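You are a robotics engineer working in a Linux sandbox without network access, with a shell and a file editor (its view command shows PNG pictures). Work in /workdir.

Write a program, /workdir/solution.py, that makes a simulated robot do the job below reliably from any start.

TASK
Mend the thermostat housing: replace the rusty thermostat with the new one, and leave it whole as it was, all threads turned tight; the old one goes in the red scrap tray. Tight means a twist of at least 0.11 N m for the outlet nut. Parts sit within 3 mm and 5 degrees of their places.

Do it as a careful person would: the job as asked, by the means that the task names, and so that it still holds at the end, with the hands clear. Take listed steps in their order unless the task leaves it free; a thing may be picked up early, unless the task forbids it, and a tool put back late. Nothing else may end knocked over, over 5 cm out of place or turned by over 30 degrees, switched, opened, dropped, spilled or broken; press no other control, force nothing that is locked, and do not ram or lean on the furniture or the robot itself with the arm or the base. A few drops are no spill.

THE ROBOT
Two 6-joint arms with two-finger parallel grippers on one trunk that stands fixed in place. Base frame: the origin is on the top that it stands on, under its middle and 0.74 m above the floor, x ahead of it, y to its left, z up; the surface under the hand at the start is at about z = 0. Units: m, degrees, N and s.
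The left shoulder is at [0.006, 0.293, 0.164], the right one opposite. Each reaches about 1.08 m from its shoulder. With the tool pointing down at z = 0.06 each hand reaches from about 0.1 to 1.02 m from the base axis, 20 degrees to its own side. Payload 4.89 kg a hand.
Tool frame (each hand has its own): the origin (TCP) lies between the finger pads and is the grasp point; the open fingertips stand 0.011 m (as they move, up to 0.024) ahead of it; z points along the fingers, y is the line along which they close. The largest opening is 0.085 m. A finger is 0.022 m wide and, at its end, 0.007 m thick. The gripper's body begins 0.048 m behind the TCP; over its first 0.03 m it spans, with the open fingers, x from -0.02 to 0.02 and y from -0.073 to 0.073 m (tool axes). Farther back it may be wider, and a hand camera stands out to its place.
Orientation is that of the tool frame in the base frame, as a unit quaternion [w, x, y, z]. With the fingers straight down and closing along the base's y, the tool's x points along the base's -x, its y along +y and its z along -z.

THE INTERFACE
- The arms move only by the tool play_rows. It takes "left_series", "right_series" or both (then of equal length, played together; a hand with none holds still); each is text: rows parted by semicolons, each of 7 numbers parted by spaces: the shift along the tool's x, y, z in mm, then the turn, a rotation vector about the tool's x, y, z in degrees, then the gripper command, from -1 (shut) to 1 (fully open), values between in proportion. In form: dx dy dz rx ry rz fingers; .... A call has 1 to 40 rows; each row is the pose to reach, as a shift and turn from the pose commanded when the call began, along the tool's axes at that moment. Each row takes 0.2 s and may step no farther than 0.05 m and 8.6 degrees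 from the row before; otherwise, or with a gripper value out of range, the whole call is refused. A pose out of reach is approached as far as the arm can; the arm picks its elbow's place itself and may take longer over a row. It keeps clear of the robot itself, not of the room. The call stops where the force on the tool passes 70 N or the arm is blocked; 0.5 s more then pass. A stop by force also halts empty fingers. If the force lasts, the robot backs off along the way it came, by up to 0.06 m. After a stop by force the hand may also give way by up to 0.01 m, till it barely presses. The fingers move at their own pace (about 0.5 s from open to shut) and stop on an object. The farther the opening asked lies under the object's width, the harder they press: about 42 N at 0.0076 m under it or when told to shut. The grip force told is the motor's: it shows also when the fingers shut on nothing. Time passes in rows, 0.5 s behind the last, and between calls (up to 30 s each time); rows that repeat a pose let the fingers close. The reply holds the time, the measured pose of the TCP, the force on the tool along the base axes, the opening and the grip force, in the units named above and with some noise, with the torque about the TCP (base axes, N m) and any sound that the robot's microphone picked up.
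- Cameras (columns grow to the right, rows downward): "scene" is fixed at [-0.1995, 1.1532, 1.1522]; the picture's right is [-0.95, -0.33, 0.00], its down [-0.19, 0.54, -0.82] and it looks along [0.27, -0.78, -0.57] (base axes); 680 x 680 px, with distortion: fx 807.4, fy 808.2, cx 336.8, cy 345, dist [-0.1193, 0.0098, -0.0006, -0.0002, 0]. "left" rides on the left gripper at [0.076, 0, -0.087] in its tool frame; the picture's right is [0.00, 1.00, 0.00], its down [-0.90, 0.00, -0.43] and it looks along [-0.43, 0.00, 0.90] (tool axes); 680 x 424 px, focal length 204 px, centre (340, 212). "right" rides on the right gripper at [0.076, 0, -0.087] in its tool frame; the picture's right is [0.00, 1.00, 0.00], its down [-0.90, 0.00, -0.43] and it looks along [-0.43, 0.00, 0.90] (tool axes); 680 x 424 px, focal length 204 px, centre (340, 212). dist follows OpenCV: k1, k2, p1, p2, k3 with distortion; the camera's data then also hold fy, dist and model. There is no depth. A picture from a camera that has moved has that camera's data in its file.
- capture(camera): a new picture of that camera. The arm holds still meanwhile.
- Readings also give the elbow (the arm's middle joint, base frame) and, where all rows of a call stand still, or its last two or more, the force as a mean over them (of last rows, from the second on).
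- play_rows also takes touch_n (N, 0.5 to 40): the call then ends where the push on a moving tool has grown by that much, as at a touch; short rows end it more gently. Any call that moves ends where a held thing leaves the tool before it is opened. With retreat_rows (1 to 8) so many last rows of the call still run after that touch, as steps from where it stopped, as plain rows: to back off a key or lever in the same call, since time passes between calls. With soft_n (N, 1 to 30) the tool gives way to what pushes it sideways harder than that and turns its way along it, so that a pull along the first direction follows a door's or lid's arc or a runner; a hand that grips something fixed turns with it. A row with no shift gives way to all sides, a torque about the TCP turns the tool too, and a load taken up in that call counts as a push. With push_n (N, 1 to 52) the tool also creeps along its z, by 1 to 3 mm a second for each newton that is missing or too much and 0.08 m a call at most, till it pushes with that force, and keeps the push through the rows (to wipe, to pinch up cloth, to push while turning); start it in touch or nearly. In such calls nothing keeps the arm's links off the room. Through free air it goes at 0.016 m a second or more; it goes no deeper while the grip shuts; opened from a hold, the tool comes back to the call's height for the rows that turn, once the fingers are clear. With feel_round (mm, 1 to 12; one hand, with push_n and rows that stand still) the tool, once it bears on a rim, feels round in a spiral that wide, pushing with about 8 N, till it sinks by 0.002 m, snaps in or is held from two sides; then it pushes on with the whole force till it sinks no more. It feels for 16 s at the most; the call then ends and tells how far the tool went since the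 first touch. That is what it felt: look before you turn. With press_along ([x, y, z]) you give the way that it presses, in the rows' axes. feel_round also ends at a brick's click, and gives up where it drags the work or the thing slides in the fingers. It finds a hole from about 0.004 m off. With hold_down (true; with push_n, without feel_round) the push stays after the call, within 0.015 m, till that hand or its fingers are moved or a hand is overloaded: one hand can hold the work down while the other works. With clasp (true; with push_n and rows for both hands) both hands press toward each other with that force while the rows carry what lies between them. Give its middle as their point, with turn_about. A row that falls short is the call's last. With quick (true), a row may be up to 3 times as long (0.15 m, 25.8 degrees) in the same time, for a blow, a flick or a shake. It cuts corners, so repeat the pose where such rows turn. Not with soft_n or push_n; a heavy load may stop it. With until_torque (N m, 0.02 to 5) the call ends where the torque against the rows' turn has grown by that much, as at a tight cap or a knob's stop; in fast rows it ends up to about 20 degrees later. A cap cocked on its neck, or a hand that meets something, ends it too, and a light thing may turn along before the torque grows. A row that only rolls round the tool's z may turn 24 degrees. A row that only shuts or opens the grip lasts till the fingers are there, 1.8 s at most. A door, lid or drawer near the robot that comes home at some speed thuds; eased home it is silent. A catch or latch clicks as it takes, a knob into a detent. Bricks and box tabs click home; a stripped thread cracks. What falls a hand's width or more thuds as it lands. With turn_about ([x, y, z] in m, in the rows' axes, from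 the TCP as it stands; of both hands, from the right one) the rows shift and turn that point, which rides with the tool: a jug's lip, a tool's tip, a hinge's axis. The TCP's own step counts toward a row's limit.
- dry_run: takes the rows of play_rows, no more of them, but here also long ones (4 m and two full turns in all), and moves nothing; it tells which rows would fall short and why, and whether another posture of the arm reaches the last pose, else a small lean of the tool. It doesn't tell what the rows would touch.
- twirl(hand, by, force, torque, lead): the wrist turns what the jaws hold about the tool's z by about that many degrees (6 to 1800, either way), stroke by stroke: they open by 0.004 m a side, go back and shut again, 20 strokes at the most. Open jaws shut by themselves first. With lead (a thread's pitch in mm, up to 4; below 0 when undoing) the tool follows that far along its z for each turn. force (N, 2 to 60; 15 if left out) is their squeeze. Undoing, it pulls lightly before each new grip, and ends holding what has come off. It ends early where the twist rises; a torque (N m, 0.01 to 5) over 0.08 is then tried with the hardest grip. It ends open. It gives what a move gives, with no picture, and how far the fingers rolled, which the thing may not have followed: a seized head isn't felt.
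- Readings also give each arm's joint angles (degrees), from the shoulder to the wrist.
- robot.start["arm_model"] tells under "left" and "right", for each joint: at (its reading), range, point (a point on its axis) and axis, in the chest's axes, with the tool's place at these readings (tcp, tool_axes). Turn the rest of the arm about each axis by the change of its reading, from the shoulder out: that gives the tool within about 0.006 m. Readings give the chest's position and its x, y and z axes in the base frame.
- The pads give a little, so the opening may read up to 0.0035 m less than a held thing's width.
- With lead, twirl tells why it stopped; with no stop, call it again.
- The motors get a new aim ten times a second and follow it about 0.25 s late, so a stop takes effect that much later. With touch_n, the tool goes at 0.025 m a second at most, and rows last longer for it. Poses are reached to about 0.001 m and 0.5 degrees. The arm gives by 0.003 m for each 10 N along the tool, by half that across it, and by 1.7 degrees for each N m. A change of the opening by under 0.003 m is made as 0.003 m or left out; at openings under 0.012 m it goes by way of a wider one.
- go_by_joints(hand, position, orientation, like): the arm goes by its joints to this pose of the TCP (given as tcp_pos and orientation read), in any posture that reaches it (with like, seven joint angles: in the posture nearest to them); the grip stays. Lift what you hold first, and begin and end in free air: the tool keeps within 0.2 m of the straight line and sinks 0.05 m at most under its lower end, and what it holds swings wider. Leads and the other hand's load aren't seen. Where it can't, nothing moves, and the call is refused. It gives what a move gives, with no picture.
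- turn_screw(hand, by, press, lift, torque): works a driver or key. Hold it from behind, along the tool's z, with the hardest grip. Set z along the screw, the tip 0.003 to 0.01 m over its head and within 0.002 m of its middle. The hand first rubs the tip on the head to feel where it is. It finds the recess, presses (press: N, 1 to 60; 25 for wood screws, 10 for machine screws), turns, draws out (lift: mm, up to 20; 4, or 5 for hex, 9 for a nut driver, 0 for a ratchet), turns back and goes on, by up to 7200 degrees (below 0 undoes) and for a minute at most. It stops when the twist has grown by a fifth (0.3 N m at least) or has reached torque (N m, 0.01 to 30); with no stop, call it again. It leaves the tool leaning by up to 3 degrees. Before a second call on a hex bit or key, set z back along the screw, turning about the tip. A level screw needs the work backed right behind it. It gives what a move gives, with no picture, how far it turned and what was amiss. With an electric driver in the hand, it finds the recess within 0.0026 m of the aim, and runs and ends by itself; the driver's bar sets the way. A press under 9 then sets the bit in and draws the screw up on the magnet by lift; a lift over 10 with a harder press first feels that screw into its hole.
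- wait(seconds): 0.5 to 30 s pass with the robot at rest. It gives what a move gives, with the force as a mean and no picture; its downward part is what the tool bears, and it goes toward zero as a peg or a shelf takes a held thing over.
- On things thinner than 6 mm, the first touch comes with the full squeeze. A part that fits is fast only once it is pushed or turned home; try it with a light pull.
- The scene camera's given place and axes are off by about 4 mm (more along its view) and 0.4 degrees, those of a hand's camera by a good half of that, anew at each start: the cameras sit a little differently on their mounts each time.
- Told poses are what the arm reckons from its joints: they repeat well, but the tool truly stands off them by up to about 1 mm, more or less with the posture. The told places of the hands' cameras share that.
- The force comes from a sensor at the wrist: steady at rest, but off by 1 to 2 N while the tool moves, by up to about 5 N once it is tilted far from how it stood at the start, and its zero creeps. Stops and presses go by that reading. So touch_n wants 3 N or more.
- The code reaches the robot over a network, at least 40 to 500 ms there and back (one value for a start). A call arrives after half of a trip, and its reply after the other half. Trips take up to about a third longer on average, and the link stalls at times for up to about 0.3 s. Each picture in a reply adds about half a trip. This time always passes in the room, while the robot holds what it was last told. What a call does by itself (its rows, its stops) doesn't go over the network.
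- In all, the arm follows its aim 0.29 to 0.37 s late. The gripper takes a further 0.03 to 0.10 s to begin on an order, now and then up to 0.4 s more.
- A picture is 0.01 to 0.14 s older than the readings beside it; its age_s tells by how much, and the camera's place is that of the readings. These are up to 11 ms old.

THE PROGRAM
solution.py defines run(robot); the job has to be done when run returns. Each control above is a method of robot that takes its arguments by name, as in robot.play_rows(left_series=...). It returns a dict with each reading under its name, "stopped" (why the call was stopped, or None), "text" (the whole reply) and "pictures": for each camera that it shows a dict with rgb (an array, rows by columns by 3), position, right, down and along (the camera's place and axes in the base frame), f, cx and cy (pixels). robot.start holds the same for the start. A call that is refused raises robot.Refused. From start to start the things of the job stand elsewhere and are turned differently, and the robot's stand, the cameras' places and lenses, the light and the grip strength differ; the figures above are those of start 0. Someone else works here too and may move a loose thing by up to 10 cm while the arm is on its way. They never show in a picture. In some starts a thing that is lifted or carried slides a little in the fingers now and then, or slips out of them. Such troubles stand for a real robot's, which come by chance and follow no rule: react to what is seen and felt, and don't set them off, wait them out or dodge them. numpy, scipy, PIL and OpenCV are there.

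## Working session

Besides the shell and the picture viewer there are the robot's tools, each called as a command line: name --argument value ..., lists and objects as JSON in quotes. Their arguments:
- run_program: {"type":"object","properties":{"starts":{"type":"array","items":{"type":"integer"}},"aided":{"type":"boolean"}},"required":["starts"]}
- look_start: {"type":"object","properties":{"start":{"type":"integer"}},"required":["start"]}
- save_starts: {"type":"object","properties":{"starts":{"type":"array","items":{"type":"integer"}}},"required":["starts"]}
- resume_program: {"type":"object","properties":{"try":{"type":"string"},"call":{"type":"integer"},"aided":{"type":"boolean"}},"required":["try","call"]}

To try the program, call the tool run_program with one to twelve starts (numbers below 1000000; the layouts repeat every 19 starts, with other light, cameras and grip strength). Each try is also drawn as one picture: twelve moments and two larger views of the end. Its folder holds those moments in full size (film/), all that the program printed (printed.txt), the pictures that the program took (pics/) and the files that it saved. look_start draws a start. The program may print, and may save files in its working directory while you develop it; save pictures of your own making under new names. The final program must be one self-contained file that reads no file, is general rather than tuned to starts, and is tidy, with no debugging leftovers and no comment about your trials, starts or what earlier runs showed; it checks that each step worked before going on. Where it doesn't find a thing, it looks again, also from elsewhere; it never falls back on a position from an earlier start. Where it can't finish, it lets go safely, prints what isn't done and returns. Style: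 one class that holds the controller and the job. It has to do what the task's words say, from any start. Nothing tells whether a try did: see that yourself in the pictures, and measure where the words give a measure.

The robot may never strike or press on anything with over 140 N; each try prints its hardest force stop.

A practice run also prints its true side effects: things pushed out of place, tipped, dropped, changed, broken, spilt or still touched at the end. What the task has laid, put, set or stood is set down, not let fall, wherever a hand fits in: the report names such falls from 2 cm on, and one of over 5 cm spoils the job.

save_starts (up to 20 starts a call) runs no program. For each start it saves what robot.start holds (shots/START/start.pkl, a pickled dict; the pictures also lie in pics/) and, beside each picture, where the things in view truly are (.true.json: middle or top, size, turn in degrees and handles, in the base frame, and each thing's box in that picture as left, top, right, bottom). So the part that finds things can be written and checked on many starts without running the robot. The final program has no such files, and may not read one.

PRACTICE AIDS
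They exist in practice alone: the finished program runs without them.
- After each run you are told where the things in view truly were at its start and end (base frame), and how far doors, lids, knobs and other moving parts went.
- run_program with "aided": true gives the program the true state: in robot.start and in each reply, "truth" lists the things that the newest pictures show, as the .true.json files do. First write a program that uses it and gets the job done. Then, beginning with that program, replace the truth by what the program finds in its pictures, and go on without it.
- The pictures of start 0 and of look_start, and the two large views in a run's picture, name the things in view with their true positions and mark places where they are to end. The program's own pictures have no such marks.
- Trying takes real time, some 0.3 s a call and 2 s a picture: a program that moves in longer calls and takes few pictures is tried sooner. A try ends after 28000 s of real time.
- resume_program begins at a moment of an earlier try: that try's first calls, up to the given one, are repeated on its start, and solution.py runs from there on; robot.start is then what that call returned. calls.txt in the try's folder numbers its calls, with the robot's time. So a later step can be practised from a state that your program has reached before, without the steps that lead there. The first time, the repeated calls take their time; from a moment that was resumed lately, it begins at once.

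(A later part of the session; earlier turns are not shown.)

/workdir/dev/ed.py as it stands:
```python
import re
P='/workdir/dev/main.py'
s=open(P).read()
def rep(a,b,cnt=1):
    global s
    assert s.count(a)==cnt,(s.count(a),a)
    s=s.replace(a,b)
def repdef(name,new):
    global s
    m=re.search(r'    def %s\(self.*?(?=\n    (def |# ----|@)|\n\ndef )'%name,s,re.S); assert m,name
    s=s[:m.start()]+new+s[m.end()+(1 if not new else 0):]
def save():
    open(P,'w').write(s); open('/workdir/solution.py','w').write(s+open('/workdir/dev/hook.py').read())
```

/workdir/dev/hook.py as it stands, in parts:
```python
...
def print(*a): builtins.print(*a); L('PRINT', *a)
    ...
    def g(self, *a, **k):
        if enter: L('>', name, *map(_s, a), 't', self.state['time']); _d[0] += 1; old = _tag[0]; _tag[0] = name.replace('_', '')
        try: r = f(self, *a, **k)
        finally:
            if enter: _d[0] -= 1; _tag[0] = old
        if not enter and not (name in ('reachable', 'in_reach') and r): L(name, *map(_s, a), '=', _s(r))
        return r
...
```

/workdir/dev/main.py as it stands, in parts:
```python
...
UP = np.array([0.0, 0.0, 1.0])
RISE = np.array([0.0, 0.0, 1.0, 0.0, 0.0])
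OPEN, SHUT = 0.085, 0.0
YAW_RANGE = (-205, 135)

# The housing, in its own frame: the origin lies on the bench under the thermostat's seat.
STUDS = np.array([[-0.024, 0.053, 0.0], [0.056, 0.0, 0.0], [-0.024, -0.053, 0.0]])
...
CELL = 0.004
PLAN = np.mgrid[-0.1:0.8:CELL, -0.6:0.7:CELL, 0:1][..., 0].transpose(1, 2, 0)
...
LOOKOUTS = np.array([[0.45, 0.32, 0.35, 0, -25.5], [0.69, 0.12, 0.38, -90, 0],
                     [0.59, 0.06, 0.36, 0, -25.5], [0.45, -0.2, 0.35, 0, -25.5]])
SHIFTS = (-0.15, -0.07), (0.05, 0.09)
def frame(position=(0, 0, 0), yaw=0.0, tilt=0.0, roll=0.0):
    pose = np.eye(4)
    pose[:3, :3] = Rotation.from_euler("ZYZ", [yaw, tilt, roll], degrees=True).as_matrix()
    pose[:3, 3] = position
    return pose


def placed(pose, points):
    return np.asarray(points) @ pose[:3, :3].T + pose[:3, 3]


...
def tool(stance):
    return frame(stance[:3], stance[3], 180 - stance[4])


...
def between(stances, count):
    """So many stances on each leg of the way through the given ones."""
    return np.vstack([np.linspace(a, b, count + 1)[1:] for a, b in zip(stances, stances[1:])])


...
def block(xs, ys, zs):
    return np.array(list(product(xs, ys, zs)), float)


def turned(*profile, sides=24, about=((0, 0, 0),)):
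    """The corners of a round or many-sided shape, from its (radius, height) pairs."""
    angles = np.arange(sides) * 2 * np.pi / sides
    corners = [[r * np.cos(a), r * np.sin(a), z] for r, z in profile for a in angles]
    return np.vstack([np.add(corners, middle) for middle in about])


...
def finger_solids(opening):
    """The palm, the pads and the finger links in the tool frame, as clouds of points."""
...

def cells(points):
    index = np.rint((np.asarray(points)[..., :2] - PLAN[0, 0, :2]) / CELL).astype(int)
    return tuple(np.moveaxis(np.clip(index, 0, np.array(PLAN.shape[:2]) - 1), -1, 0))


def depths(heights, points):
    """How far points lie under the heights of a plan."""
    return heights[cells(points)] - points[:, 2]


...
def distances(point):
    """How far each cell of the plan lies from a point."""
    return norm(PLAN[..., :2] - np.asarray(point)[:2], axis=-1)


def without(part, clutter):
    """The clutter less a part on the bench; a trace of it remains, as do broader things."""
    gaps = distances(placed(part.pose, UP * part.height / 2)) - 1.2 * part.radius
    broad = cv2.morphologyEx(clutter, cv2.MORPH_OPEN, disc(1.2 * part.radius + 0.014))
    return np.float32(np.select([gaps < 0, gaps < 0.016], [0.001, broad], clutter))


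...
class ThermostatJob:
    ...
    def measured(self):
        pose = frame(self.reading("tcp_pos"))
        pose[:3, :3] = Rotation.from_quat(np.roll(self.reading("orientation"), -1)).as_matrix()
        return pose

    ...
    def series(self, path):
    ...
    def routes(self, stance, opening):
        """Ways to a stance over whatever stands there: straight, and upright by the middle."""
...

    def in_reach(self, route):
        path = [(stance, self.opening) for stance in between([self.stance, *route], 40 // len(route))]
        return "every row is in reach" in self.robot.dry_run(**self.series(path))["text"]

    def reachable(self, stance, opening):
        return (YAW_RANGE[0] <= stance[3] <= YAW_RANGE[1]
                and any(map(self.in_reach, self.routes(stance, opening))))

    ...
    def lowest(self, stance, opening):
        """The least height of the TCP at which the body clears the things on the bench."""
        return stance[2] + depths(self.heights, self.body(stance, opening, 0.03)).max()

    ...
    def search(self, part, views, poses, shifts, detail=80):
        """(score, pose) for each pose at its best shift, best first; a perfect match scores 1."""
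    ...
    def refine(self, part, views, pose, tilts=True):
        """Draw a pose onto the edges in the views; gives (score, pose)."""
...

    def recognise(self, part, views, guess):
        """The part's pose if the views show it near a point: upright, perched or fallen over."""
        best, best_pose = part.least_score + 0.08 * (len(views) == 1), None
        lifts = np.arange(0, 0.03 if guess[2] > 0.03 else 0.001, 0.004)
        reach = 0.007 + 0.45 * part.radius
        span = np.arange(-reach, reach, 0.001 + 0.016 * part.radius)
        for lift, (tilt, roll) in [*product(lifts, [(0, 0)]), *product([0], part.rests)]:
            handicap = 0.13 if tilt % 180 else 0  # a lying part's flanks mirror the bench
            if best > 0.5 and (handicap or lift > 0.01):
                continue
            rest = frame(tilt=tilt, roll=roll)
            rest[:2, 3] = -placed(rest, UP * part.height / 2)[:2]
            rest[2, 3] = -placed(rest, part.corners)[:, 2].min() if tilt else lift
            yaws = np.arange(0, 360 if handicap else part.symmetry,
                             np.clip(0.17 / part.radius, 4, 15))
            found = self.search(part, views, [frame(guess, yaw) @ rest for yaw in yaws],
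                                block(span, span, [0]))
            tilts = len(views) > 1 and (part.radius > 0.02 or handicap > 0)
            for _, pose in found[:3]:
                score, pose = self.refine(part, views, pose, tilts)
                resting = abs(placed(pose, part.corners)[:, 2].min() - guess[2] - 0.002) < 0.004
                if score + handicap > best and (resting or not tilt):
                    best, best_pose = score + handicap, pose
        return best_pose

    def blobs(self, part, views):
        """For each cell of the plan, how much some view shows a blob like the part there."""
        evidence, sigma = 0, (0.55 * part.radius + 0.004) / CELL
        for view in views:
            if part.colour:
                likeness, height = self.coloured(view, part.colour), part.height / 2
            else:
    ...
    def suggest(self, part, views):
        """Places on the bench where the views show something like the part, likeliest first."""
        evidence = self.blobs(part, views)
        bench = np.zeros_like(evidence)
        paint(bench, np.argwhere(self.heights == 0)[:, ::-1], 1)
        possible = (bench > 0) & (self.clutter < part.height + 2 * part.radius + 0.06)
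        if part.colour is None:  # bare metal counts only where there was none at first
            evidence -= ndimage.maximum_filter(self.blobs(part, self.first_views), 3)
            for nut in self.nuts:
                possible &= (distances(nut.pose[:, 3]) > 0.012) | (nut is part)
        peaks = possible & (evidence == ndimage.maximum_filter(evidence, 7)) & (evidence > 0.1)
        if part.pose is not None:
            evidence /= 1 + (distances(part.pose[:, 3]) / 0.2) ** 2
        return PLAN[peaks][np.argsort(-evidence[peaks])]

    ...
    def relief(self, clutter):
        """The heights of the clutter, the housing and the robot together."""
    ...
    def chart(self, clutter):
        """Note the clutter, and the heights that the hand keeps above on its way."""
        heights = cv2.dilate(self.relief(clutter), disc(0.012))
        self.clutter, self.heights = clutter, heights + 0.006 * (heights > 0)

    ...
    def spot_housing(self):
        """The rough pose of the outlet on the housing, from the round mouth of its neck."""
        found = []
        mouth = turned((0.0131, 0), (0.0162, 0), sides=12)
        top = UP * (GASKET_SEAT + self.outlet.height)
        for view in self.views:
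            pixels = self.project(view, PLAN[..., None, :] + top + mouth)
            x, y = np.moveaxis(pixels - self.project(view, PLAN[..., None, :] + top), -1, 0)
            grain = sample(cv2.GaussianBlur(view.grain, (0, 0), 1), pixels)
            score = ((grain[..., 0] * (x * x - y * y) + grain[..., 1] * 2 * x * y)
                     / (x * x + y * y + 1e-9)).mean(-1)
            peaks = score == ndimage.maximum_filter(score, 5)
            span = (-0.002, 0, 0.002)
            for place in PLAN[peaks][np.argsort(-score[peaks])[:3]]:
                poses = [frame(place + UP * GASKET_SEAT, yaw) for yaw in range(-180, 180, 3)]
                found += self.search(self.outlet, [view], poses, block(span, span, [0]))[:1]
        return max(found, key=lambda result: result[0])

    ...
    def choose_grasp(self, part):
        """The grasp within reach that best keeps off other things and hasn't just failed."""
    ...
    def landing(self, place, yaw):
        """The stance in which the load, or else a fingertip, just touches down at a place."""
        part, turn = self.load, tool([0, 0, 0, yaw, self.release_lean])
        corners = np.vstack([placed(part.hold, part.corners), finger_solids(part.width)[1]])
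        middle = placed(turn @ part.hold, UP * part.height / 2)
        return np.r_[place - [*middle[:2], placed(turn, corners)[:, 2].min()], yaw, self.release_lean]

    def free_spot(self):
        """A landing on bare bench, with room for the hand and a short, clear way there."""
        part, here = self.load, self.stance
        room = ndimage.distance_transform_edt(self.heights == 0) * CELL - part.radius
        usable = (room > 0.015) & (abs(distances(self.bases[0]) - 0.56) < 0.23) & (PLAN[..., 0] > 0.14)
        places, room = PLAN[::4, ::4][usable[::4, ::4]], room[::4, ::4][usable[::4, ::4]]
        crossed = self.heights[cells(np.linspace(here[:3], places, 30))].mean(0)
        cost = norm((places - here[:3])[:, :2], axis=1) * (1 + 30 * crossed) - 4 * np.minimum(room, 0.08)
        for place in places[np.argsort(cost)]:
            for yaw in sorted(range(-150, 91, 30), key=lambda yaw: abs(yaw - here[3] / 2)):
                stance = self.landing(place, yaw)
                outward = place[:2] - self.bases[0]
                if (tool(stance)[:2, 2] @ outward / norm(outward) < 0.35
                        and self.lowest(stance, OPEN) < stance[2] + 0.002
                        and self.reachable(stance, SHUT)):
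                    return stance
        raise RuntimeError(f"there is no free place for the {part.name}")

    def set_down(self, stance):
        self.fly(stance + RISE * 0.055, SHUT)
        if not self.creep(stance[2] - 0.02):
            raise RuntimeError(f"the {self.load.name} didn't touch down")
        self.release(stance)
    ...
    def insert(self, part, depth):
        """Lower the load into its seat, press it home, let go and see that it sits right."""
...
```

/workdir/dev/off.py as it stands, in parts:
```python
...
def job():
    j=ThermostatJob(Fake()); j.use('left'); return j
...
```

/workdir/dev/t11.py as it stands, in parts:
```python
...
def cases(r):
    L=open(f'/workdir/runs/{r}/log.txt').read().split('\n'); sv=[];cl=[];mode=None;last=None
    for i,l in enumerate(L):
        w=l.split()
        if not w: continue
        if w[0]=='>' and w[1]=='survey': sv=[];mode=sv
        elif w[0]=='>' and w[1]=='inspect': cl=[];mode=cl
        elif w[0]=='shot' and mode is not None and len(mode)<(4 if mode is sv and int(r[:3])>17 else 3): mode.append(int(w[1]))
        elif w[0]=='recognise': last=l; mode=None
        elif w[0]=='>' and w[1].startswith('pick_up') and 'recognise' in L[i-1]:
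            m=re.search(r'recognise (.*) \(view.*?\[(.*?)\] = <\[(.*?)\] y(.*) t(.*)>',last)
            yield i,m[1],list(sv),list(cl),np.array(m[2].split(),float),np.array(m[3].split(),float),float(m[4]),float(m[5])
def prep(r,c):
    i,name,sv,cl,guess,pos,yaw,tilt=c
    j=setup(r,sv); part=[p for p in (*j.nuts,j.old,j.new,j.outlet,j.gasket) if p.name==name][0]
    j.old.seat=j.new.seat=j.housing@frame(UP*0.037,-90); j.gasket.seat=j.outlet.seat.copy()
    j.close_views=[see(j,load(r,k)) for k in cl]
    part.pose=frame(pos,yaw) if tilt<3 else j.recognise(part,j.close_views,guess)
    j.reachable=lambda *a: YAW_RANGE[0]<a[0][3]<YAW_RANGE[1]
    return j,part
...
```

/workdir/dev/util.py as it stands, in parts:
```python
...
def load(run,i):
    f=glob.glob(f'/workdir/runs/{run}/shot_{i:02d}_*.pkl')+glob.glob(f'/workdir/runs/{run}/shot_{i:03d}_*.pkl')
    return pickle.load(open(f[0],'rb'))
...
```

```bash
cd /workdir/dev; cat > /tmp/e.py <<'E'
import sys; sys.path.insert(0,'/workdir/dev')
from ed import *
repdef('recognise','''    def recognise(self, part, views, guess):
        """The part's pose if the views show it near a point: upright, perched or fallen over."""
        cases = [(guess + UP * lift, 0, 0)
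                 for lift in np.arange(0, 0.03 if guess[2] > 0.03 else 0.001, 0.004)]
        if part.rests and guess[2] < 0.03:
            blobs = PLAN[peaks(self.blobs(part, views), 0.08 * len(views)) & (distances(guess) < 0.04)]
            for blob in sorted(blobs, key=lambda blob: norm(blob - guess))[:1]:
                cases += [(blob, *rest) for rest in ((0, 0), *part.rests)]
        best, best_pose = part.least_score + 0.08 * (len(views) == 1), None
        reach = 0.007 + 0.45 * part.radius
        span = np.arange(-reach, reach, 0.001 + 0.016 * part.radius)
        for place, tilt, roll in cases:
            handicap = 0.15 if tilt % 180 else 0  # a lying part's flanks mirror the bench
            if best > 0.5 and (place[2] > guess[2] + 0.01
                               or handicap and abs(best_pose[2, 2]) > 0.9):
                continue
            rest = frame(tilt=tilt, roll=roll)
            rest[:2, 3] = -placed(rest, UP * part.height / 2)[:2]
            rest[2, 3] = -placed(rest, part.corners)[:, 2].min() if tilt else 0
            yaws = np.arange(0, 360 if handicap else part.symmetry,
                             np.clip(0.17 / part.radius, 4, 15))
            found = self.search(part, views, [frame(place, yaw) @ rest for yaw in yaws],
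                                block(span, span, [0]))
            tilts = len(views) > 1 and (part.radius > 0.02 or handicap > 0)
            for _, pose in found[:3]:
                score, pose = self.refine(part, views, pose, tilts)
                resting = abs(placed(pose, part.corners)[:, 2].min() - 0.002) < 0.004
                if score + handicap > best and (resting or not tilt):
                    best, best_pose = score + handicap, pose
        return best_pose
''')
rep('''        peaks = possible & (evidence == ndimage.maximum_filter(evidence, 7)) & (evidence > 0.1)
''','''        possible &= peaks(evidence, 0.1)
''')
rep('return PLAN[peaks][np.argsort(-evidence[peaks])]','return PLAN[possible][np.argsort(-evidence[possible])]')
rep('''            peaks = score == ndimage.maximum_filter(score, 5)
            span = (-0.002, 0, 0.002)
            for place in PLAN[peaks][np.argsort(-score[peaks])[:3]]:''','''            likely, span = peaks(score, 0), (-0.002, 0, 0.002)
            for place in PLAN[likely][np.argsort(-score[likely])[:3]]:''')
rep('''def without(part''','''def peaks(values, least):
    return (values == ndimage.maximum_filter(values, 7)) & (values > least)


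def without(part''')
repdef('body','''    def arm(self, pose):
        """Points along the middle of the left arm's links, with the tool in this pose."""
        base, wrist = np.r_[self.bases[0], SHOULDER_HEIGHT], placed(pose, -0.242 * UP)
        x, y, _ = wrist - base
        heading = np.arctan2(y, x) + np.arcsin(min(1, 0.134 / np.hypot(x, y)))
        left = frame(yaw=np.degrees(heading))[:3, 1]
        back = np.cross(left, pose[:3, 2])
        back /= norm(back)
        knee = wrist + 0.1 * back
        span = knee + 0.13 * left - base
        along = (UPPER_ARM ** 2 - FOREARM ** 2 + span @ span) / (2 * norm(span))
        across = np.sqrt(max(0, UPPER_ARM ** 2 - along ** 2))
        elbow = base + (along * span + across * np.cross(span, left)) / norm(span)
        return between([wrist - 0.02 * back, knee, knee + 0.15 * left, base + span, elbow,
                        elbow - 0.135 * left, (elbow + base) / 2 - 0.135 * left], 12)

    def body(self, stance, opening, spare=0.0):
        """Points on the hand, its camera and its load, and under the arm with room to spare."""
        pose = tool(stance)
        hand = [*finger_solids(opening), HAND]
        if self.load:
            hand.append(placed(self.load.hold, self.load.corners))
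        underside = self.arm(pose)[:, None] + LINK * (1 + spare / 0.04)
        return np.vstack([placed(pose, np.vstack(hand)), underside.reshape(-1, 3)])
''')
rep('''def cells(points):''','''HAND = np.vstack([block(np.linspace(-0.055, 0.1, 9), (-0.018, 0.018), (-0.083, -0.11)),
                  turned((0.04, -0.105), (0.04, -0.14), (0.045, -0.18), sides=12)])
LINK = turned((0.017, -0.04), (0.04, -0.017), sides=6)


def cells(points):''')
rep('''YAW_RANGE = (-205, 135)
''','''YAW_RANGE = (-205, 135)
SHOULDER_HEIGHT, UPPER_ARM, FOREARM = 0.164, 0.425, 0.392
''')
repdef('free_spot','''    def free_spot(self):
        """A landing on bare bench, with room for the hand and a short, clear way there."""
        part, here = self.load, self.stance
        room, unused = (ndimage.distance_transform_edt(self.heights < height)[::4, ::4] * CELL
                        - part.radius for height in (0.008, 0.001))
        places = PLAN[::4, ::4]
        usable = ((room > 0) & (places[..., 0] > 0.14)
                  & (abs(distances(self.bases[0])[::4, ::4] - 0.54) < 0.23))
        crossed = self.heights[cells(np.linspace(here[:3], places, 30))].mean(0)
        cost = (norm((places - here[:3])[..., :2], axis=2) * (1 + 30 * crossed)
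                - 4 * np.minimum(unused, 0.07) + 2 * (unused < 0.01))
        for place in places[usable][np.argsort(cost[usable])]:
            for yaw in sorted(range(-150, 91, 30), key=lambda yaw: abs(yaw - here[3] / 2)):
                stance = self.landing(place, yaw)
                outward = place[:2] - self.bases[0]
                if (tool(stance)[:2, 2] @ outward / norm(outward) < 0.35
                        and self.lowest(stance, OPEN) < stance[2] + 0.008
                        and self.lowest(np.r_[place, yaw, 0], OPEN) < part.grasp[2] + 0.034
                        and self.reachable(stance + RISE * 0.07, SHUT)):
                    return stance
        raise RuntimeError(f"there is no free place for the {part.name}")
''')
save()
E
python /tmp/e.py; cat > a.py <<'E'
from t11 import *
j=job(); A=j.arm(j.measured()); print(A[11::12]-[0,0,0.164])
for r,k in (('020_start24',690),):
    c=[c for c in cases(r) if abs(c[0]-k)<5][0]; j,part=prep(r,c)
    s=np.array([0.5396,-0.2016,0.074,59.8,0]); print(depths(j.relief(j.clutter),j.body(s,0.026)[-864:]).max(), j.lowest(s,0.026))
    t=time.time(); g=j.choose_grasp(part); print(g.stance,g.penalty,time.time()-t)
    t=time.time(); list(j.routes(s,0.02)); print(time.time()-t)
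E
python a.py
```

```text
[[0.3714 0.1423 0.4684]
 [0.43   0.2803 0.4684]
 [0.4222 0.2619 0.4684]
 [0.0643 0.4158 0.425 ]
 [0.0116 0.2916 0.425 ]
 [0.0094 0.2936 0.2125]]
-0.005999989271163908 0.10482222451493609
[ 0.5372 -0.206   0.065  59.8    15.    ] 0.06 0.7106068134307861
0.4632117748260498
```

```bash
cd /workdir/dev; cat > /tmp/e.py <<'E'
import sys; sys.path.insert(0,'/workdir/dev')
from ed import *
rep('LINK = turned((0.017, -0.04), (0.04, -0.017), sides=6)','LINK = turned((0.02, -0.055), (0.05, -0.025), sides=6)')
rep('LINK * (1 + spare / 0.04)','LINK')
rep('''def body(self, stance, opening, spare=0.0):
        """Points on the hand, its camera and its load, and under the arm with room to spare."""''','''def body(self, stance, opening):
        """Points on the hand, its camera and its load, and on the underside of the arm."""''')
rep('self.body(stance, opening, 0.03)','self.body(stance, opening)')
rep('heights + 0.006 * (heights > 0)','1.04 * heights + 0.004 * (heights > 0)')
rep('[0.45, -0.2, 0.35, 0, -25.5]','[0.43, -0.18, 0.35, 0, -25.5]')
repdef('in_reach','''    def in_reach(self, route):
        """Whether the arm can follow a route without stretching its elbow quite straight."""
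        path = [(stance, self.opening) for stance in between([self.stance, *route], 40 // len(route))]
        return (all(norm(np.subtract(*self.arm(stance)[[2, 4]])) < 0.807 for stance, _ in path)
                and "every row is in reach" in self.robot.dry_run(**self.series(path))["text"])
''')
repdef('arm','''    def arm(self, stance):
        """The left arm's three wrist joints, its elbow and its shoulder in a stance."""
        pose, shoulder = tool(stance), np.r_[self.bases[0], SHOULDER_HEIGHT]
        wrist = placed(pose, -0.242 * UP)
        x, y, _ = wrist - shoulder
        heading = np.arctan2(y, x) + np.arcsin(min(1, 0.134 / np.hypot(x, y)))
        left = np.array([-np.sin(heading), np.cos(heading), 0])
        back = np.cross(left, pose[:3, 2])
        bend = wrist + 0.1 * back / norm(back)
        span = bend + 0.134 * left - shoulder
        along = (UPPER_ARM ** 2 - FOREARM ** 2 + span @ span) / (2 * norm(span))
        across = np.sqrt(max(0, UPPER_ARM ** 2 - along ** 2))
        elbow = shoulder + (along * span + across * np.cross(span, left)) / norm(span)
        return np.array([wrist, bend, shoulder + span, elbow, shoulder])
''')
rep('underside = self.arm(pose)[:, None] + LINK','underside = between([stance[:3], *self.arm(stance)[:4]], 12)[11:, None] + LINK')
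rep('part.grasp[2] + 0.034','part.grasp[2] + 0.024')
save()
E
python /tmp/e.py; cat main.py hook.py h_drop.py > ../solution.py; cat > a.py <<'E'
from t11 import *
j=job()
for s in LOOKOUTS:
    print([round(norm(np.subtract(*j.arm(s+np.r_[sh,dz,0,0])[[2,4]])),3) for sh in ((0,0),*SHIFTS) for dz in (0,0.02)])
for r,k in (('020_start24',690),):
    c=[c for c in cases(r) if abs(c[0]-k)<5][0]; j,part=prep(r,c)
    s=np.array([0.5396,-0.2016,0.074,59.8,0]); print(depths(j.relief(j.clutter),j.body(s,0.026)[-400:]).max(), j.lowest(s,0.026))
    t=time.time(); g=j.choose_grasp(part); print(g.stance,g.penalty,time.time()-t)
    t=time.time(); list(j.routes(s,0.02)); print(time.time()-t)
for r in ('020_start19','020_start34','019_start31'):
    c=list(cases(r))[-1]; j,part=prep(r,c); g=j.choose_grasp(part); j.aim=tool(g.stance); j.load=part; part.hold=inv(j.aim)@part.pose
    t=time.time(); print(part.pose[:3,3],j.free_spot(),time.time()-t)
E
python a.py;  (python t11.py 015_start2{1,2,3,4,5,6,7,8,9} 015_start32 015_start37 > /tmp/o1 2>&1 &) ; python t11.py 020_start{22,24,30,33,36} | cut -c1-120; cat /tmp/o1 | grep " t "
```

```text
[np.float64(0.597), np.float64(0.612), np.float64(0.522), np.float64(0.539), np.float64(0.625), np.float64(0.639)]
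[np.float64(0.743), np.float64(0.755), np.float64(0.671), np.float64(0.685), np.float64(0.754), np.float64(0.766)]
[np.float64(0.774), np.float64(0.786), np.float64(0.706), np.float64(0.719), np.float64(0.78), np.float64(0.792)]
[np.float64(0.791), np.float64(0.802), np.float64(0.768), np.float64(0.78), np.float64(0.766), np.float64(0.778)]
0.009000010728836105 0.10582222314402925
[ 0.5384 -0.2039  0.0652 59.8    30.    ] 0.22499999999999998 0.6925439834594727
0.40587806701660156
[ 0.4765  0.328  -0.0002] [  0.172   -0.264    0.0634 -30.       0.    ] 0.033917903900146484
[ 0.425   0.4091 -0.0005] [  0.604    0.36     0.0634 -30.       0.    ] 0.023531675338745117
[ 0.5238  0.3451 -0.0003] [0.364  0.344  0.0634 0.     0.    ] 0.013021469116210938
020_start22 558 new thermostat [-0.132 -0.075  0.01 ] t 63.6 [118.   0.] pen 0.05 w 0.051 rel -55  0.8s
020_start22 700 new thermostat [0.117 0.513 0.041] t 126.6 [88. 15.] pen 0.06 w 0.030 rel -55  0.7s
020_start22 807 new thermostat [0.11  0.333 0.01 ] t 60.5 [-122.    0.] pen 0.03 w 0.051 rel -55  0.8s
020_start22 856 new thermostat [0.117 0.531 0.001] t 1.4 [-91. -15.] pen 0.06 w 0.012 rel -15  0.8s
020_start22 951 far nut [0.082 0.234 0.008] t 96.1 [-124.   15.] pen 0.06 w 0.017 rel -55  0.7s
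020_start22 1045 far nut [0.098 0.314 0.008] t 94.8 [80. 15.] pen 0.06 w 0.017 rel -55  0.7s
020_start22 15
020_start24 638 new thermostat [-0.19  -0.083  0.009] t 64.5 [-33. -15.] pen 0.09 w 0.051 rel 45  0.7s
020_start24 688 new thermostat [ 0.209 -0.272 -0.   ] t 0.1 [60. 30.] pen 0.22 w 0.012 rel 30  0.8s
020_start24 970 right nut [-0.159  0.014  0.008] t 97.5 [-115.   15.] pen 0.06 w 0.017 rel -55  0.7s
020_start24 13
020_start30 596 left nut [-0.123  0.03   0.012] t 180.0 [-90.  15.] pen 0.06 w 0.017 rel -55  0.7s
020_start30 654 left nut [0.101 0.254 0.008] t 96.0 [64. 15.] pen 0.06 w 0.017 rel -55  0.7s
020_start30 748 left nut [0.11  0.346 0.009] t 100.8 [101.  15.] pen 0.06 w 0.017 rel -55  0.7s
020_start30 11
020_start33 876 new thermostat [ 0.074 -0.318  0.009] t 63.2 [61.  0.] pen 0.04 w 0.051 rel -55  0.7s
020_start33 945 new thermostat [ 0.201 -0.274  0.041] t 126.6 [58. 15.] pen 0.06 w 0.030 rel -55  0.7s
020_start33 1168 new thermostat [ 0.252 -0.234  0.009] t 64.1 [-124.  -30.] pen 0.31 w 0.051 rel -55  0.6s
020_start33 1338 new thermostat [ 0.176 -0.293  0.009] t 61.8 [-128.  -15.] pen 0.17 w 0.051 rel -55  0.7s
020_start33 1496 new thermostat [-0.007 -0.314  0.009] t 62.4 [-193.    0.] pen 0.04 w 0.051 rel -55  0.7s
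020_start33 1714 far nut [ 0.195 -0.285  0.   ] t 0.0 [ 0. 15.] pen 0.06 w 0.013 rel 15  0.6s
020_start33 17
020_start36 578 new thermostat [0.122 0.275 0.009] t 62.2 [63.  0.] pen 0.04 w 0.051 rel -55  0.7s
020_start36 729 new thermostat [0.051 0.497 0.04 ] t 125.7 [90. 15.] pen 0.06 w 0.030 rel -55  0.6s
020_start36 832 new thermostat [0.106 0.296 0.008] t 63.8 [-111.    0.] pen 0.03 w 0.051 rel -55  0.8s
020_start36 995 right nut [-0.077 -0.101  0.008] t 96.1 [-160.   15.] pen 0.06 w 0.017 rel -55  0.6s
020_start36 1109 right nut [-0.117 -0.15   0.008] t 96.7 [67. 15.] pen 0.06 w 0.017 rel -55  0.6s
020_start36 15
015_start23 358 new thermostat [0.042 0.211 0.   ] t 0.5 [ 28. -15.] pen 0.06 w 0.012 rel -15  0.8s
015_start29 388 new thermostat [-0.141  0.159  0.041] t 125.6 [-193.   15.] pen 0.06 w 0.030 rel -55  0.7s
```

```bash
cd /workdir/dev; cat > /tmp/e.py <<'E'
import sys; sys.path.insert(0,'/workdir/dev')
from ed import *
rep('''        underside = between([stance[:3], *self.arm(stance)[:4]], 12)[11:, None] + LINK
''','''        joints = self.arm(stance)
        underside = np.linspace(joints[:3], joints[1:4], 12)[:, :, None] + LINK
''')
save()
E
python /tmp/e.py; python a.py | tail -3; rm -rf ../runs/00* ../runs/01[0-4]*/pics ../runs/01[5-9]*/pics ../runs/020*/pics 2>/dev/null; python -c "import off" && echo ok
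```

```text
[ 0.4765  0.328  -0.0002] [  0.172   -0.264    0.0634 -30.       0.    ] 0.03359389305114746
[ 0.425   0.4091 -0.0005] [  0.604    0.36     0.0634 -30.       0.    ] 0.022264480590820312
[ 0.5238  0.3451 -0.0003] [0.364  0.344  0.0634 0.     0.    ] 0.011446952819824219
ok
```

run_program --starts '[38,39,40,41,42,43,44,45,46,47]' --aided true

```text
start 38: the program ran to its end; ended at 301 s after 131 calls; force stops 0; side effects: wj stat nut is still touched; picture: runs/021_start38/film.png
truly, at the start (base frame, m): new thermostat middle [0.447, -0.027, 0.026], turned -93.0 degrees; outlet gasket middle [0.335, -0.03, 0.077], turned -90.0 degrees; water outlet middle [0.346, -0.03, 0.109], turned -90.0 degrees; outlet nut middle [0.386, -0.03, 0.086], turned -90.0 degrees; outlet nut middle [0.306, 0.023, 0.086], turned -90.0 degrees; outlet nut middle [0.306, -0.083, 0.086], turned -90.0 degrees; leaflet middle [0.613, -0.059, 0.133], turned -90.0 degrees; thermostat stand middle [0.28, 0.22, 0.017], turned -90.0 degrees; leaflet middle [0.876, 0.05, 0.133], turned 90.0 degrees
truly, at the end (base frame, m): new thermostat middle [0.447, -0.027, 0.026], turned -93.0 degrees; outlet gasket middle [0.335, -0.03, 0.077], turned -90.0 degrees; water outlet middle [0.346, -0.03, 0.109], turned -90.0 degrees; outlet nut middle [0.386, -0.03, 0.086], turned -90.0 degrees; outlet nut middle [0.351, -0.03, 0.28], turned -32.0 degrees; outlet nut middle [0.306, -0.083, 0.086], turned -90.0 degrees; rusty thermostat middle [0.33, -0.03, 0.063], turned -90.0 degrees; red scrap tray top [0.147, -0.08, 0.004], turned 108.0 degrees; leaflet middle [0.613, -0.059, 0.133], turned -90.0 degrees; red scrap tray middle [0.147, -0.08, 0.014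], turned 108.0 degrees; thermostat stand middle [0.28, 0.22, 0.017], turned -90.0 degrees
Trouble: there is no free place for the left nut
Trouble: there is no free place for the left nut
Trouble: there is no free place for the left nut
Trouble: there is no free place for the left nut
Trouble: there is no free place for the left nut
Trouble: there is no free place for the left nut
Not done: take off the left nut; take off the far nut; take off the right nut; take off the outlet; take off the gasket; put the rusty thermostat in the scrap tray; fit the new thermostat; lay the left nut ready; lay the far nut ready; lay the right nut ready; put the gasket and the outlet back; screw the left nut on tight; screw the far nut on tight; screw the right nut on tight

start 39: the program ran to its end; ended at 298 s after 131 calls; force stops 0; side effects: wj stat nut is still touched; picture: runs/021_start39/film.png
truly, at the start (base frame, m): new thermostat middle [0.208, 0.24, 0.026], turned -78.0 degrees; outlet gasket middle [0.335, 0.12, 0.077], turned -90.0 degrees; water outlet middle [0.346, 0.12, 0.109], turned -90.0 degrees; outlet nut middle [0.386, 0.12, 0.086], turned -90.0 degrees; outlet nut middle [0.306, 0.173, 0.086], turned -90.0 degrees; outlet nut middle [0.306, 0.067, 0.086], turned -90.0 degrees; red scrap tray top [0.351, -0.182, 0.004], turned -125.0 degrees; leaflet middle [0.613, 0.229, 0.133], turned -93.0 degrees; thermostat stand middle [0.28, 0.37, 0.017], turned -90.0 degrees; red scrap tray middle [0.351, -0.182, 0.014], turned -125.0 degrees
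truly, at the end (base frame, m): new thermostat middle [0.208, 0.24, 0.026], turned -78.0 degrees; outlet gasket middle [0.335, 0.12, 0.077], turned -90.0 degrees; water outlet middle [0.346, 0.12, 0.109], turned -90.0 degrees; outlet nut middle [0.386, 0.12, 0.086], turned -90.0 degrees; outlet nut middle [0.352, 0.121, 0.281], turned -32.0 degrees; outlet nut middle [0.306, 0.067, 0.086], turned -90.0 degrees; rusty thermostat middle [0.33, 0.12, 0.063], turned -90.0 degrees; red scrap tray top [0.351, -0.182, 0.004], turned -125.0 degrees; leaflet middle [0.613, 0.229, 0.133], turned -93.0 degrees; thermostat stand middle [0.28, 0.37, 0.017], turned -90.0 degrees; red scrap tray middle [0.351, -0.182, 0.014], turned -125.0 degrees
Trouble: there is no free place for the left nut
Trouble: there is no free place for the left nut
Trouble: there is no free place for the left nut
Trouble: there is no free place for the left nut
Trouble: there is no free place for the left nut
Trouble: there is no free place for the left nut
Not done: take off the left nut; take off the far nut; take off the right nut; take off the outlet; take off the gasket; put the rusty thermostat in the scrap tray; fit the new thermostat; lay the left nut ready; lay the far nut ready; lay the right nut ready; put the gasket and the outlet back; screw the left nut on tight; screw the far nut on tight; screw the right nut on tight

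start 40: the program ran to its end; ended at 521 s after 245 calls; force stops 0; side effects: wj stat nut is still touched; picture: runs/021_start40/film.png
truly, at the start (base frame, m): new thermostat middle [0.405, 0.146, 0.026], turned 59.0 degrees; outlet gasket middle [0.285, 0.12, 0.077], turned -90.0 degrees; water outlet middle [0.296, 0.12, 0.109], turned -90.0 degrees; outlet nut middle [0.336, 0.12, 0.086], turned -90.0 degrees; outlet nut middle [0.256, 0.173, 0.086], turned -90.0 degrees; outlet nut middle [0.256, 0.067, 0.086], turned -90.0 degrees; red scrap tray top [0.372, -0.151, 0.004], turned -127.0 degrees; red scrap tray middle [0.372, -0.151, 0.014], turned -127.0 degrees; leaflet middle [0.577, 0.143, 0.133], turned -90.0 degrees
truly, at the end (base frame, m): new thermostat middle [0.405, 0.146, 0.026], turned 59.0 degrees; outlet gasket middle [0.285, 0.12, 0.077], turned -90.0 degrees; water outlet middle [0.296, 0.12, 0.109], turned -90.0 degrees; outlet nut middle [0.301, 0.12, 0.281], turned -90.0 degrees; outlet nut middle [0.256, 0.067, 0.086], turned -90.0 degrees; rusty thermostat middle [0.28, 0.12, 0.063], turned -90.0 degrees; red scrap tray top [0.372, -0.151, 0.004], turned -127.0 degrees; leaflet middle [0.577, 0.143, 0.133], turned -90.0 degrees; thermostat stand middle [0.23, 0.37, 0.017], turned -90.0 degrees; red scrap tray middle [0.372, -0.151, 0.014], turned -127.0 degrees
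Trouble: there is no free place for the left nut
Trouble: there is no free place for the left nut
Trouble: the left nut slipped out of the fingers
Trouble: there is no free place for the far nut
Trouble: there is no free place for the far nut
Trouble: there is no free place for the far nut
Trouble: there is no free place for the far nut
Trouble: there is no free place for the far nut
Trouble: there is no free place for the far nut
Not done: take off the far nut; take off the right nut; take off the outlet; take off the gasket; put the rusty thermostat in the scrap tray; fit the new thermostat; lay the left nut ready; lay the far nut ready; lay the right nut ready; put the gasket and the outlet back; screw the left nut on tight; screw the far nut on tight; screw the right nut on tight

start 41: the program ran to its end; ended at 318 s after 132 calls; force stops 0; side effects: none; picture: runs/021_start41/film.png
truly, at the start (base frame, m): new thermostat middle [0.164, -0.017, 0.026], turned -48.0 degrees; outlet gasket middle [0.285, -0.03, 0.077], turned -90.0 degrees; water outlet middle [0.296, -0.03, 0.109], turned -90.0 degrees; outlet nut middle [0.336, -0.03, 0.086], turned -90.0 degrees; outlet nut middle [0.256, 0.023, 0.086], turned -90.0 degrees; outlet nut middle [0.256, -0.083, 0.086], turned -90.0 degrees; red scrap tray top [0.234, -0.282, 0.004], turned -82.0 degrees; leaflet middle [0.487, -0.096, 0.133], turned -90.0 degrees
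truly, at the end (base frame, m): new thermostat middle [0.164, -0.017, 0.026], turned -48.0 degrees; outlet gasket middle [0.285, -0.03, 0.077], turned -90.0 degrees; water outlet middle [0.296, -0.03, 0.109], turned -90.0 degrees; outlet nut middle [0.336, -0.03, 0.086], turned -90.0 degrees; outlet nut middle [0.256, -0.083, 0.086], turned -90.0 degrees; rusty thermostat middle [0.28, -0.03, 0.063], turned -90.0 degrees; red scrap tray top [0.234, -0.282, 0.004], turned -82.0 degrees; leaflet middle [0.487, -0.096, 0.133], turned -90.0 degrees; thermostat stand middle [0.23, 0.22, 0.017], turned -90.0 degrees; red scrap tray middle [0.234, -0.282, 0.014], turned -82.0 degrees
Trouble: there is no free place for the left nut
Trouble: there is no free place for the left nut
Trouble: there is no free place for the left nut
Trouble: there is no free place for the left nut
Trouble: there is no free place for the left nut
Trouble: the left nut slipped out of the fingers
Not done: take off the left nut; take off the far nut; take off the right nut; take off the outlet; take off the gasket; put the rusty thermostat in the scrap tray; fit the new thermostat; lay the left nut ready; lay the far nut ready; lay the right nut ready; put the gasket and the outlet back; screw the left nut on tight; screw the far nut on tight; screw the right nut on tight

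start 42: the program ran to its end; ended at 301 s after 135 calls; force stops 0; side effects: wj stat nut is still touched; picture: runs/021_start42/film.png
truly, at the start (base frame, m): new thermostat middle [0.272, 0.281, 0.026], turned 27.0 degrees; outlet gasket middle [0.235, 0.07, 0.077], turned -90.0 degrees; water outlet middle [0.246, 0.07, 0.109], turned -90.0 degrees; outlet nut middle [0.286, 0.07, 0.086], turned -90.0 degrees; outlet nut middle [0.206, 0.017, 0.086], turned -90.0 degrees; red scrap tray top [0.198, -0.184, 0.004], turned -101.0 degrees; label feeder middle [0.979, -0.23, 0.038], turned 90.0 degrees; order label middle [1.005, -0.23, 0.075], turned 90.0 degrees
truly, at the end (base frame, m): new thermostat middle [0.272, 0.281, 0.026], turned 27.0 degrees; outlet gasket middle [0.235, 0.07, 0.077], turned -90.0 degrees; water outlet middle [0.246, 0.07, 0.109], turned -90.0 degrees; outlet nut middle [0.286, 0.07, 0.086], turned -90.0 degrees; outlet nut middle [0.251, 0.071, 0.281], turned -32.0 degrees; outlet nut middle [0.206, 0.017, 0.086], turned -90.0 degrees; rusty thermostat middle [0.23, 0.07, 0.063], turned -90.0 degrees; red scrap tray top [0.198, -0.184, 0.004], turned -101.0 degrees; leaflet middle [0.459, 0.148, 0.133], turned -82.0 degrees; thermostat stand middle [0.18, 0.32, 0.017], turned -90.0 degrees; red scrap tray middle [0.198, -0.184, 0.014], turned -101.0 degrees
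Trouble: there is no free place for the left nut
Trouble: there is no free place for the left nut
Trouble: there is no free place for the left nut
Trouble: there is no free place for the left nut
Trouble: there is no free place for the left nut
Trouble: there is no free place for the left nut
Not done: take off the left nut; take off the far nut; take off the right nut; take off the outlet; take off the gasket; put the rusty thermostat in the scrap tray; fit the new thermostat; lay the left nut ready; lay the far nut ready; lay the right nut ready; put the gasket and the outlet back; screw the left nut on tight; screw the far nut on tight; screw the right nut on tight

start 43: the program ran to its end; ended at 297 s after 131 calls; force stops 0; side effects: wj stat nut is still touched; picture: runs/021_start43/film.png
truly, at the start (base frame, m): new thermostat middle [0.199, 0.055, 0.026], turned -74.0 degrees; outlet gasket middle [0.335, 0.07, 0.077], turned -90.0 degrees; water outlet middle [0.346, 0.07, 0.109], turned -90.0 degrees; outlet nut middle [0.386, 0.07, 0.086], turned -90.0 degrees; outlet nut middle [0.306, 0.123, 0.086], turned -90.0 degrees; outlet nut middle [0.306, 0.017, 0.086], turned -90.0 degrees; red scrap tray top [0.381, -0.221, 0.004], turned -76.0 degrees; leaflet middle [0.558, 0.128, 0.133], turned -103.0 degrees; red scrap tray middle [0.381, -0.221, 0.014], turned -76.0 degrees; thermostat stand middle [0.28, 0.32, 0.017], turned -90.0 degrees; air flow sensor middle [0.29, -0.39, 0.013], turned 1.0 degrees
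truly, at the end (base frame, m): new thermostat middle [0.199, 0.055, 0.026], turned -74.0 degrees; outlet gasket middle [0.335, 0.07, 0.077], turned -90.0 degrees; water outlet middle [0.346, 0.07, 0.109], turned -90.0 degrees; outlet nut middle [0.386, 0.07, 0.086], turned -90.0 degrees; outlet nut middle [0.351, 0.07, 0.281], turned -33.0 degrees; outlet nut middle [0.306, 0.017, 0.086], turned -90.0 degrees; rusty thermostat middle [0.33, 0.07, 0.063], turned -90.0 degrees; red scrap tray top [0.381, -0.221, 0.004], turned -76.0 degrees; leaflet middle [0.558, 0.128, 0.133], turned -103.0 degrees; thermostat stand middle [0.28, 0.32, 0.017], turned -90.0 degrees; red scrap tray middle [0.381, -0.221, 0.014], turned -76.0 degrees
Trouble: there is no free place for the left nut
Trouble: there is no free place for the left nut
Trouble: there is no free place for the left nut
Trouble: there is no free place for the left nut
Trouble: there is no free place for the left nut
Trouble: there is no free place for the left nut
Not done: take off the left nut; take off the far nut; take off the right nut; take off the outlet; take off the gasket; put the rusty thermostat in the scrap tray; fit the new thermostat; lay the left nut ready; lay the far nut ready; lay the right nut ready; put the gasket and the outlet back; screw the left nut on tight; screw the far nut on tight; screw the right nut on tight

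start 44: the program ran to its end; ended at 303 s after 137 calls; force stops 0; side effects: wj stat nut is still touched; picture: runs/021_start44/film.png
truly, at the start (base frame, m): new thermostat middle [0.086, 0.156, 0.026], turned -41.0 degrees; outlet gasket middle [0.285, 0.12, 0.077], turned -90.0 degrees; water outlet middle [0.296, 0.12, 0.109], turned -90.0 degrees; outlet nut middle [0.336, 0.12, 0.086], turned -90.0 degrees; outlet nut middle [0.256, 0.173, 0.086], turned -90.0 degrees; outlet nut middle [0.256, 0.067, 0.086], turned -90.0 degrees; red scrap tray top [0.29, -0.105, 0.004], turned -109.0 degrees; leaflet middle [0.524, 0.202, 0.133], turned -75.0 degrees
truly, at the end (base frame, m): new thermostat middle [0.086, 0.156, 0.026], turned -41.0 degrees; outlet gasket middle [0.285, 0.12, 0.077], turned -90.0 degrees; water outlet middle [0.296, 0.12, 0.109], turned -90.0 degrees; outlet nut middle [0.336, 0.12, 0.086], turned -90.0 degrees; outlet nut middle [0.304, 0.12, 0.28], turned -32.0 degrees; outlet nut middle [0.256, 0.067, 0.086], turned -90.0 degrees; rusty thermostat middle [0.28, 0.12, 0.063], turned -90.0 degrees; red scrap tray top [0.29, -0.105, 0.004], turned -109.0 degrees; leaflet middle [0.524, 0.202, 0.133], turned -75.0 degrees; red scrap tray middle [0.29, -0.105, 0.014], turned -109.0 degrees; thermostat stand middle [0.23, 0.37, 0.017], turned -90.0 degrees
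Trouble: there is no free place for the left nut
Trouble: there is no free place for the left nut
Trouble: there is no free place for the left nut
Trouble: there is no free place for the left nut
Trouble: there is no free place for the left nut
Trouble: there is no free place for the left nut
Not done: take off the left nut; take off the far nut; take off the right nut; take off the outlet; take off the gasket; put the rusty thermostat in the scrap tray; fit the new thermostat; lay the left nut ready; lay the far nut ready; lay the right nut ready; put the gasket and the outlet back; screw the left nut on tight; screw the far nut on tight; screw the right nut on tight

start 45: the program ran to its end; ended at 302 s after 133 calls; force stops 0; side effects: wj stat nut is still touched; picture: runs/021_start45/film.png
truly, at the start (base frame, m): new thermostat middle [0.382, 0.218, 0.026], turned -111.0 degrees; outlet gasket middle [0.335, -0.03, 0.077], turned -90.0 degrees; water outlet middle [0.346, -0.03, 0.109], turned -90.0 degrees; outlet nut middle [0.386, -0.03, 0.086], turned -90.0 degrees; outlet nut middle [0.306, 0.023, 0.086], turned -90.0 degrees; outlet nut middle [0.306, -0.083, 0.086], turned -90.0 degrees; red scrap tray top [0.31, -0.337, 0.004], turned -73.0 degrees; leaflet middle [0.531, -0.004, 0.133], turned -89.0 degrees; red scrap tray middle [0.31, -0.337, 0.014], turned -73.0 degrees
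truly, at the end (base frame, m): new thermostat middle [0.382, 0.218, 0.026], turned -111.0 degrees; outlet gasket middle [0.335, -0.03, 0.077], turned -90.0 degrees; water outlet middle [0.346, -0.03, 0.109], turned -90.0 degrees; outlet nut middle [0.386, -0.03, 0.086], turned -90.0 degrees; outlet nut middle [0.355, -0.03, 0.279], turned -32.0 degrees; outlet nut middle [0.306, -0.083, 0.086], turned -90.0 degrees; rusty thermostat middle [0.33, -0.03, 0.063], turned -90.0 degrees; red scrap tray top [0.31, -0.337, 0.004], turned -73.0 degrees; leaflet middle [0.531, -0.004, 0.133], turned -89.0 degrees; thermostat stand middle [0.28, 0.22, 0.017], turned -90.0 degrees; red scrap tray middle [0.31, -0.337, 0.014], turned -73.0 degrees
Trouble: there is no free place for the left nut
Trouble: there is no free place for the left nut
Trouble: there is no free place for the left nut
Trouble: there is no free place for the left nut
Trouble: there is no free place for the left nut
Trouble: there is no free place for the left nut
Not done: take off the left nut; take off the far nut; take off the right nut; take off the outlet; take off the gasket; put the rusty thermostat in the scrap tray; fit the new thermostat; lay the left nut ready; lay the far nut ready; lay the right nut ready; put the gasket and the outlet back; screw the left nut on tight; screw the far nut on tight; screw the right nut on tight

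start 46: the program ran to its end; ended at 297 s after 132 calls; force stops 0; side effects: wj stat nut is still touched; picture: runs/021_start46/film.png
truly, at the start (base frame, m): new thermostat middle [0.223, 0.143, 0.026], turned 82.0 degrees; outlet gasket middle [0.335, 0.07, 0.077], turned -90.0 degrees; water outlet middle [0.346, 0.07, 0.109], turned -90.0 degrees; outlet nut middle [0.386, 0.07, 0.086], turned -90.0 degrees; outlet nut middle [0.306, 0.123, 0.086], turned -90.0 degrees; outlet nut middle [0.306, 0.017, 0.086], turned -90.0 degrees; red scrap tray top [0.32, -0.21, 0.004], turned -118.0 degrees; leaflet middle [0.558, 0.04, 0.133], turned -96.0 degrees; red scrap tray middle [0.32, -0.21, 0.014], turned -118.0 degrees
truly, at the end (base frame, m): new thermostat middle [0.223, 0.143, 0.026], turned 82.0 degrees; outlet gasket middle [0.335, 0.07, 0.077], turned -90.0 degrees; water outlet middle [0.346, 0.07, 0.109], turned -90.0 degrees; outlet nut middle [0.386, 0.07, 0.086], turned -90.0 degrees; outlet nut middle [0.353, 0.069, 0.28], turned -32.0 degrees; outlet nut middle [0.306, 0.017, 0.086], turned -90.0 degrees; rusty thermostat middle [0.33, 0.07, 0.063], turned -90.0 degrees; red scrap tray top [0.32, -0.21, 0.004], turned -118.0 degrees; leaflet middle [0.558, 0.04, 0.133], turned -96.0 degrees; thermostat stand middle [0.28, 0.32, 0.017], turned -90.0 degrees; red scrap tray middle [0.32, -0.21, 0.014], turned -118.0 degrees
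Trouble: there is no free place for the left nut
Trouble: there is no free place for the left nut
Trouble: there is no free place for the left nut
Trouble: there is no free place for the left nut
Trouble: there is no free place for the left nut
Trouble: there is no free place for the left nut
Not done: take off the left nut; take off the far nut; take off the right nut; take off the outlet; take off the gasket; put the rusty thermostat in the scrap tray; fit the new thermostat; lay the left nut ready; lay the far nut ready; lay the right nut ready; put the gasket and the outlet back; screw the left nut on tight; screw the far nut on tight; screw the right nut on tight

start 47: the program ran to its end; ended at 327 s after 130 calls; force stops 0; side effects: wj stat nut is still touched; picture: runs/021_start47/film.png
truly, at the start (base frame, m): new thermostat middle [0.159, 0.111, 0.026], turned -55.0 degrees; outlet gasket middle [0.335, 0.02, 0.077], turned -90.0 degrees; water outlet middle [0.346, 0.02, 0.109], turned -90.0 degrees; outlet nut middle [0.386, 0.02, 0.086], turned -90.0 degrees; outlet nut middle [0.306, 0.073, 0.086], turned -90.0 degrees; outlet nut middle [0.306, -0.033, 0.086], turned -90.0 degrees; red scrap tray top [0.204, -0.12, 0.004], turned -90.0 degrees; leaflet middle [0.577, -0.045, 0.133], turned -77.0 degrees
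truly, at the end (base frame, m): new thermostat middle [0.159, 0.111, 0.026], turned -55.0 degrees; outlet gasket middle [0.335, 0.02, 0.077], turned -90.0 degrees; water outlet middle [0.346, 0.02, 0.109], turned -90.0 degrees; outlet nut middle [0.386, 0.02, 0.086], turned -90.0 degrees; outlet nut middle [0.352, 0.02, 0.281], turned -32.0 degrees; outlet nut middle [0.306, -0.033, 0.086], turned -90.0 degrees; rusty thermostat middle [0.33, 0.02, 0.063], turned -90.0 degrees; red scrap tray top [0.204, -0.12, 0.004], turned -90.0 degrees; leaflet middle [0.577, -0.045, 0.133], turned -77.0 degrees; red scrap tray middle [0.204, -0.12, 0.014], turned -90.0 degrees; thermostat stand middle [0.28, 0.27, 0.017], turned -90.0 degrees
Trouble: there is no free place for the left nut
Trouble: there is no free place for the left nut
Trouble: there is no free place for the left nut
Trouble: there is no free place for the left nut
Trouble: there is no free place for the left nut
Trouble: there is no free place for the left nut
Not done: take off the left nut; take off the far nut; take off the right nut; take off the outlet; take off the gasket; put the rusty thermostat in the scrap tray; fit the new thermostat; lay the left nut ready; lay the far nut ready; lay the right nut ready; put the gasket and the outlet back; screw the left nut on tight; screw the far nut on tight; screw the right nut on tight
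```

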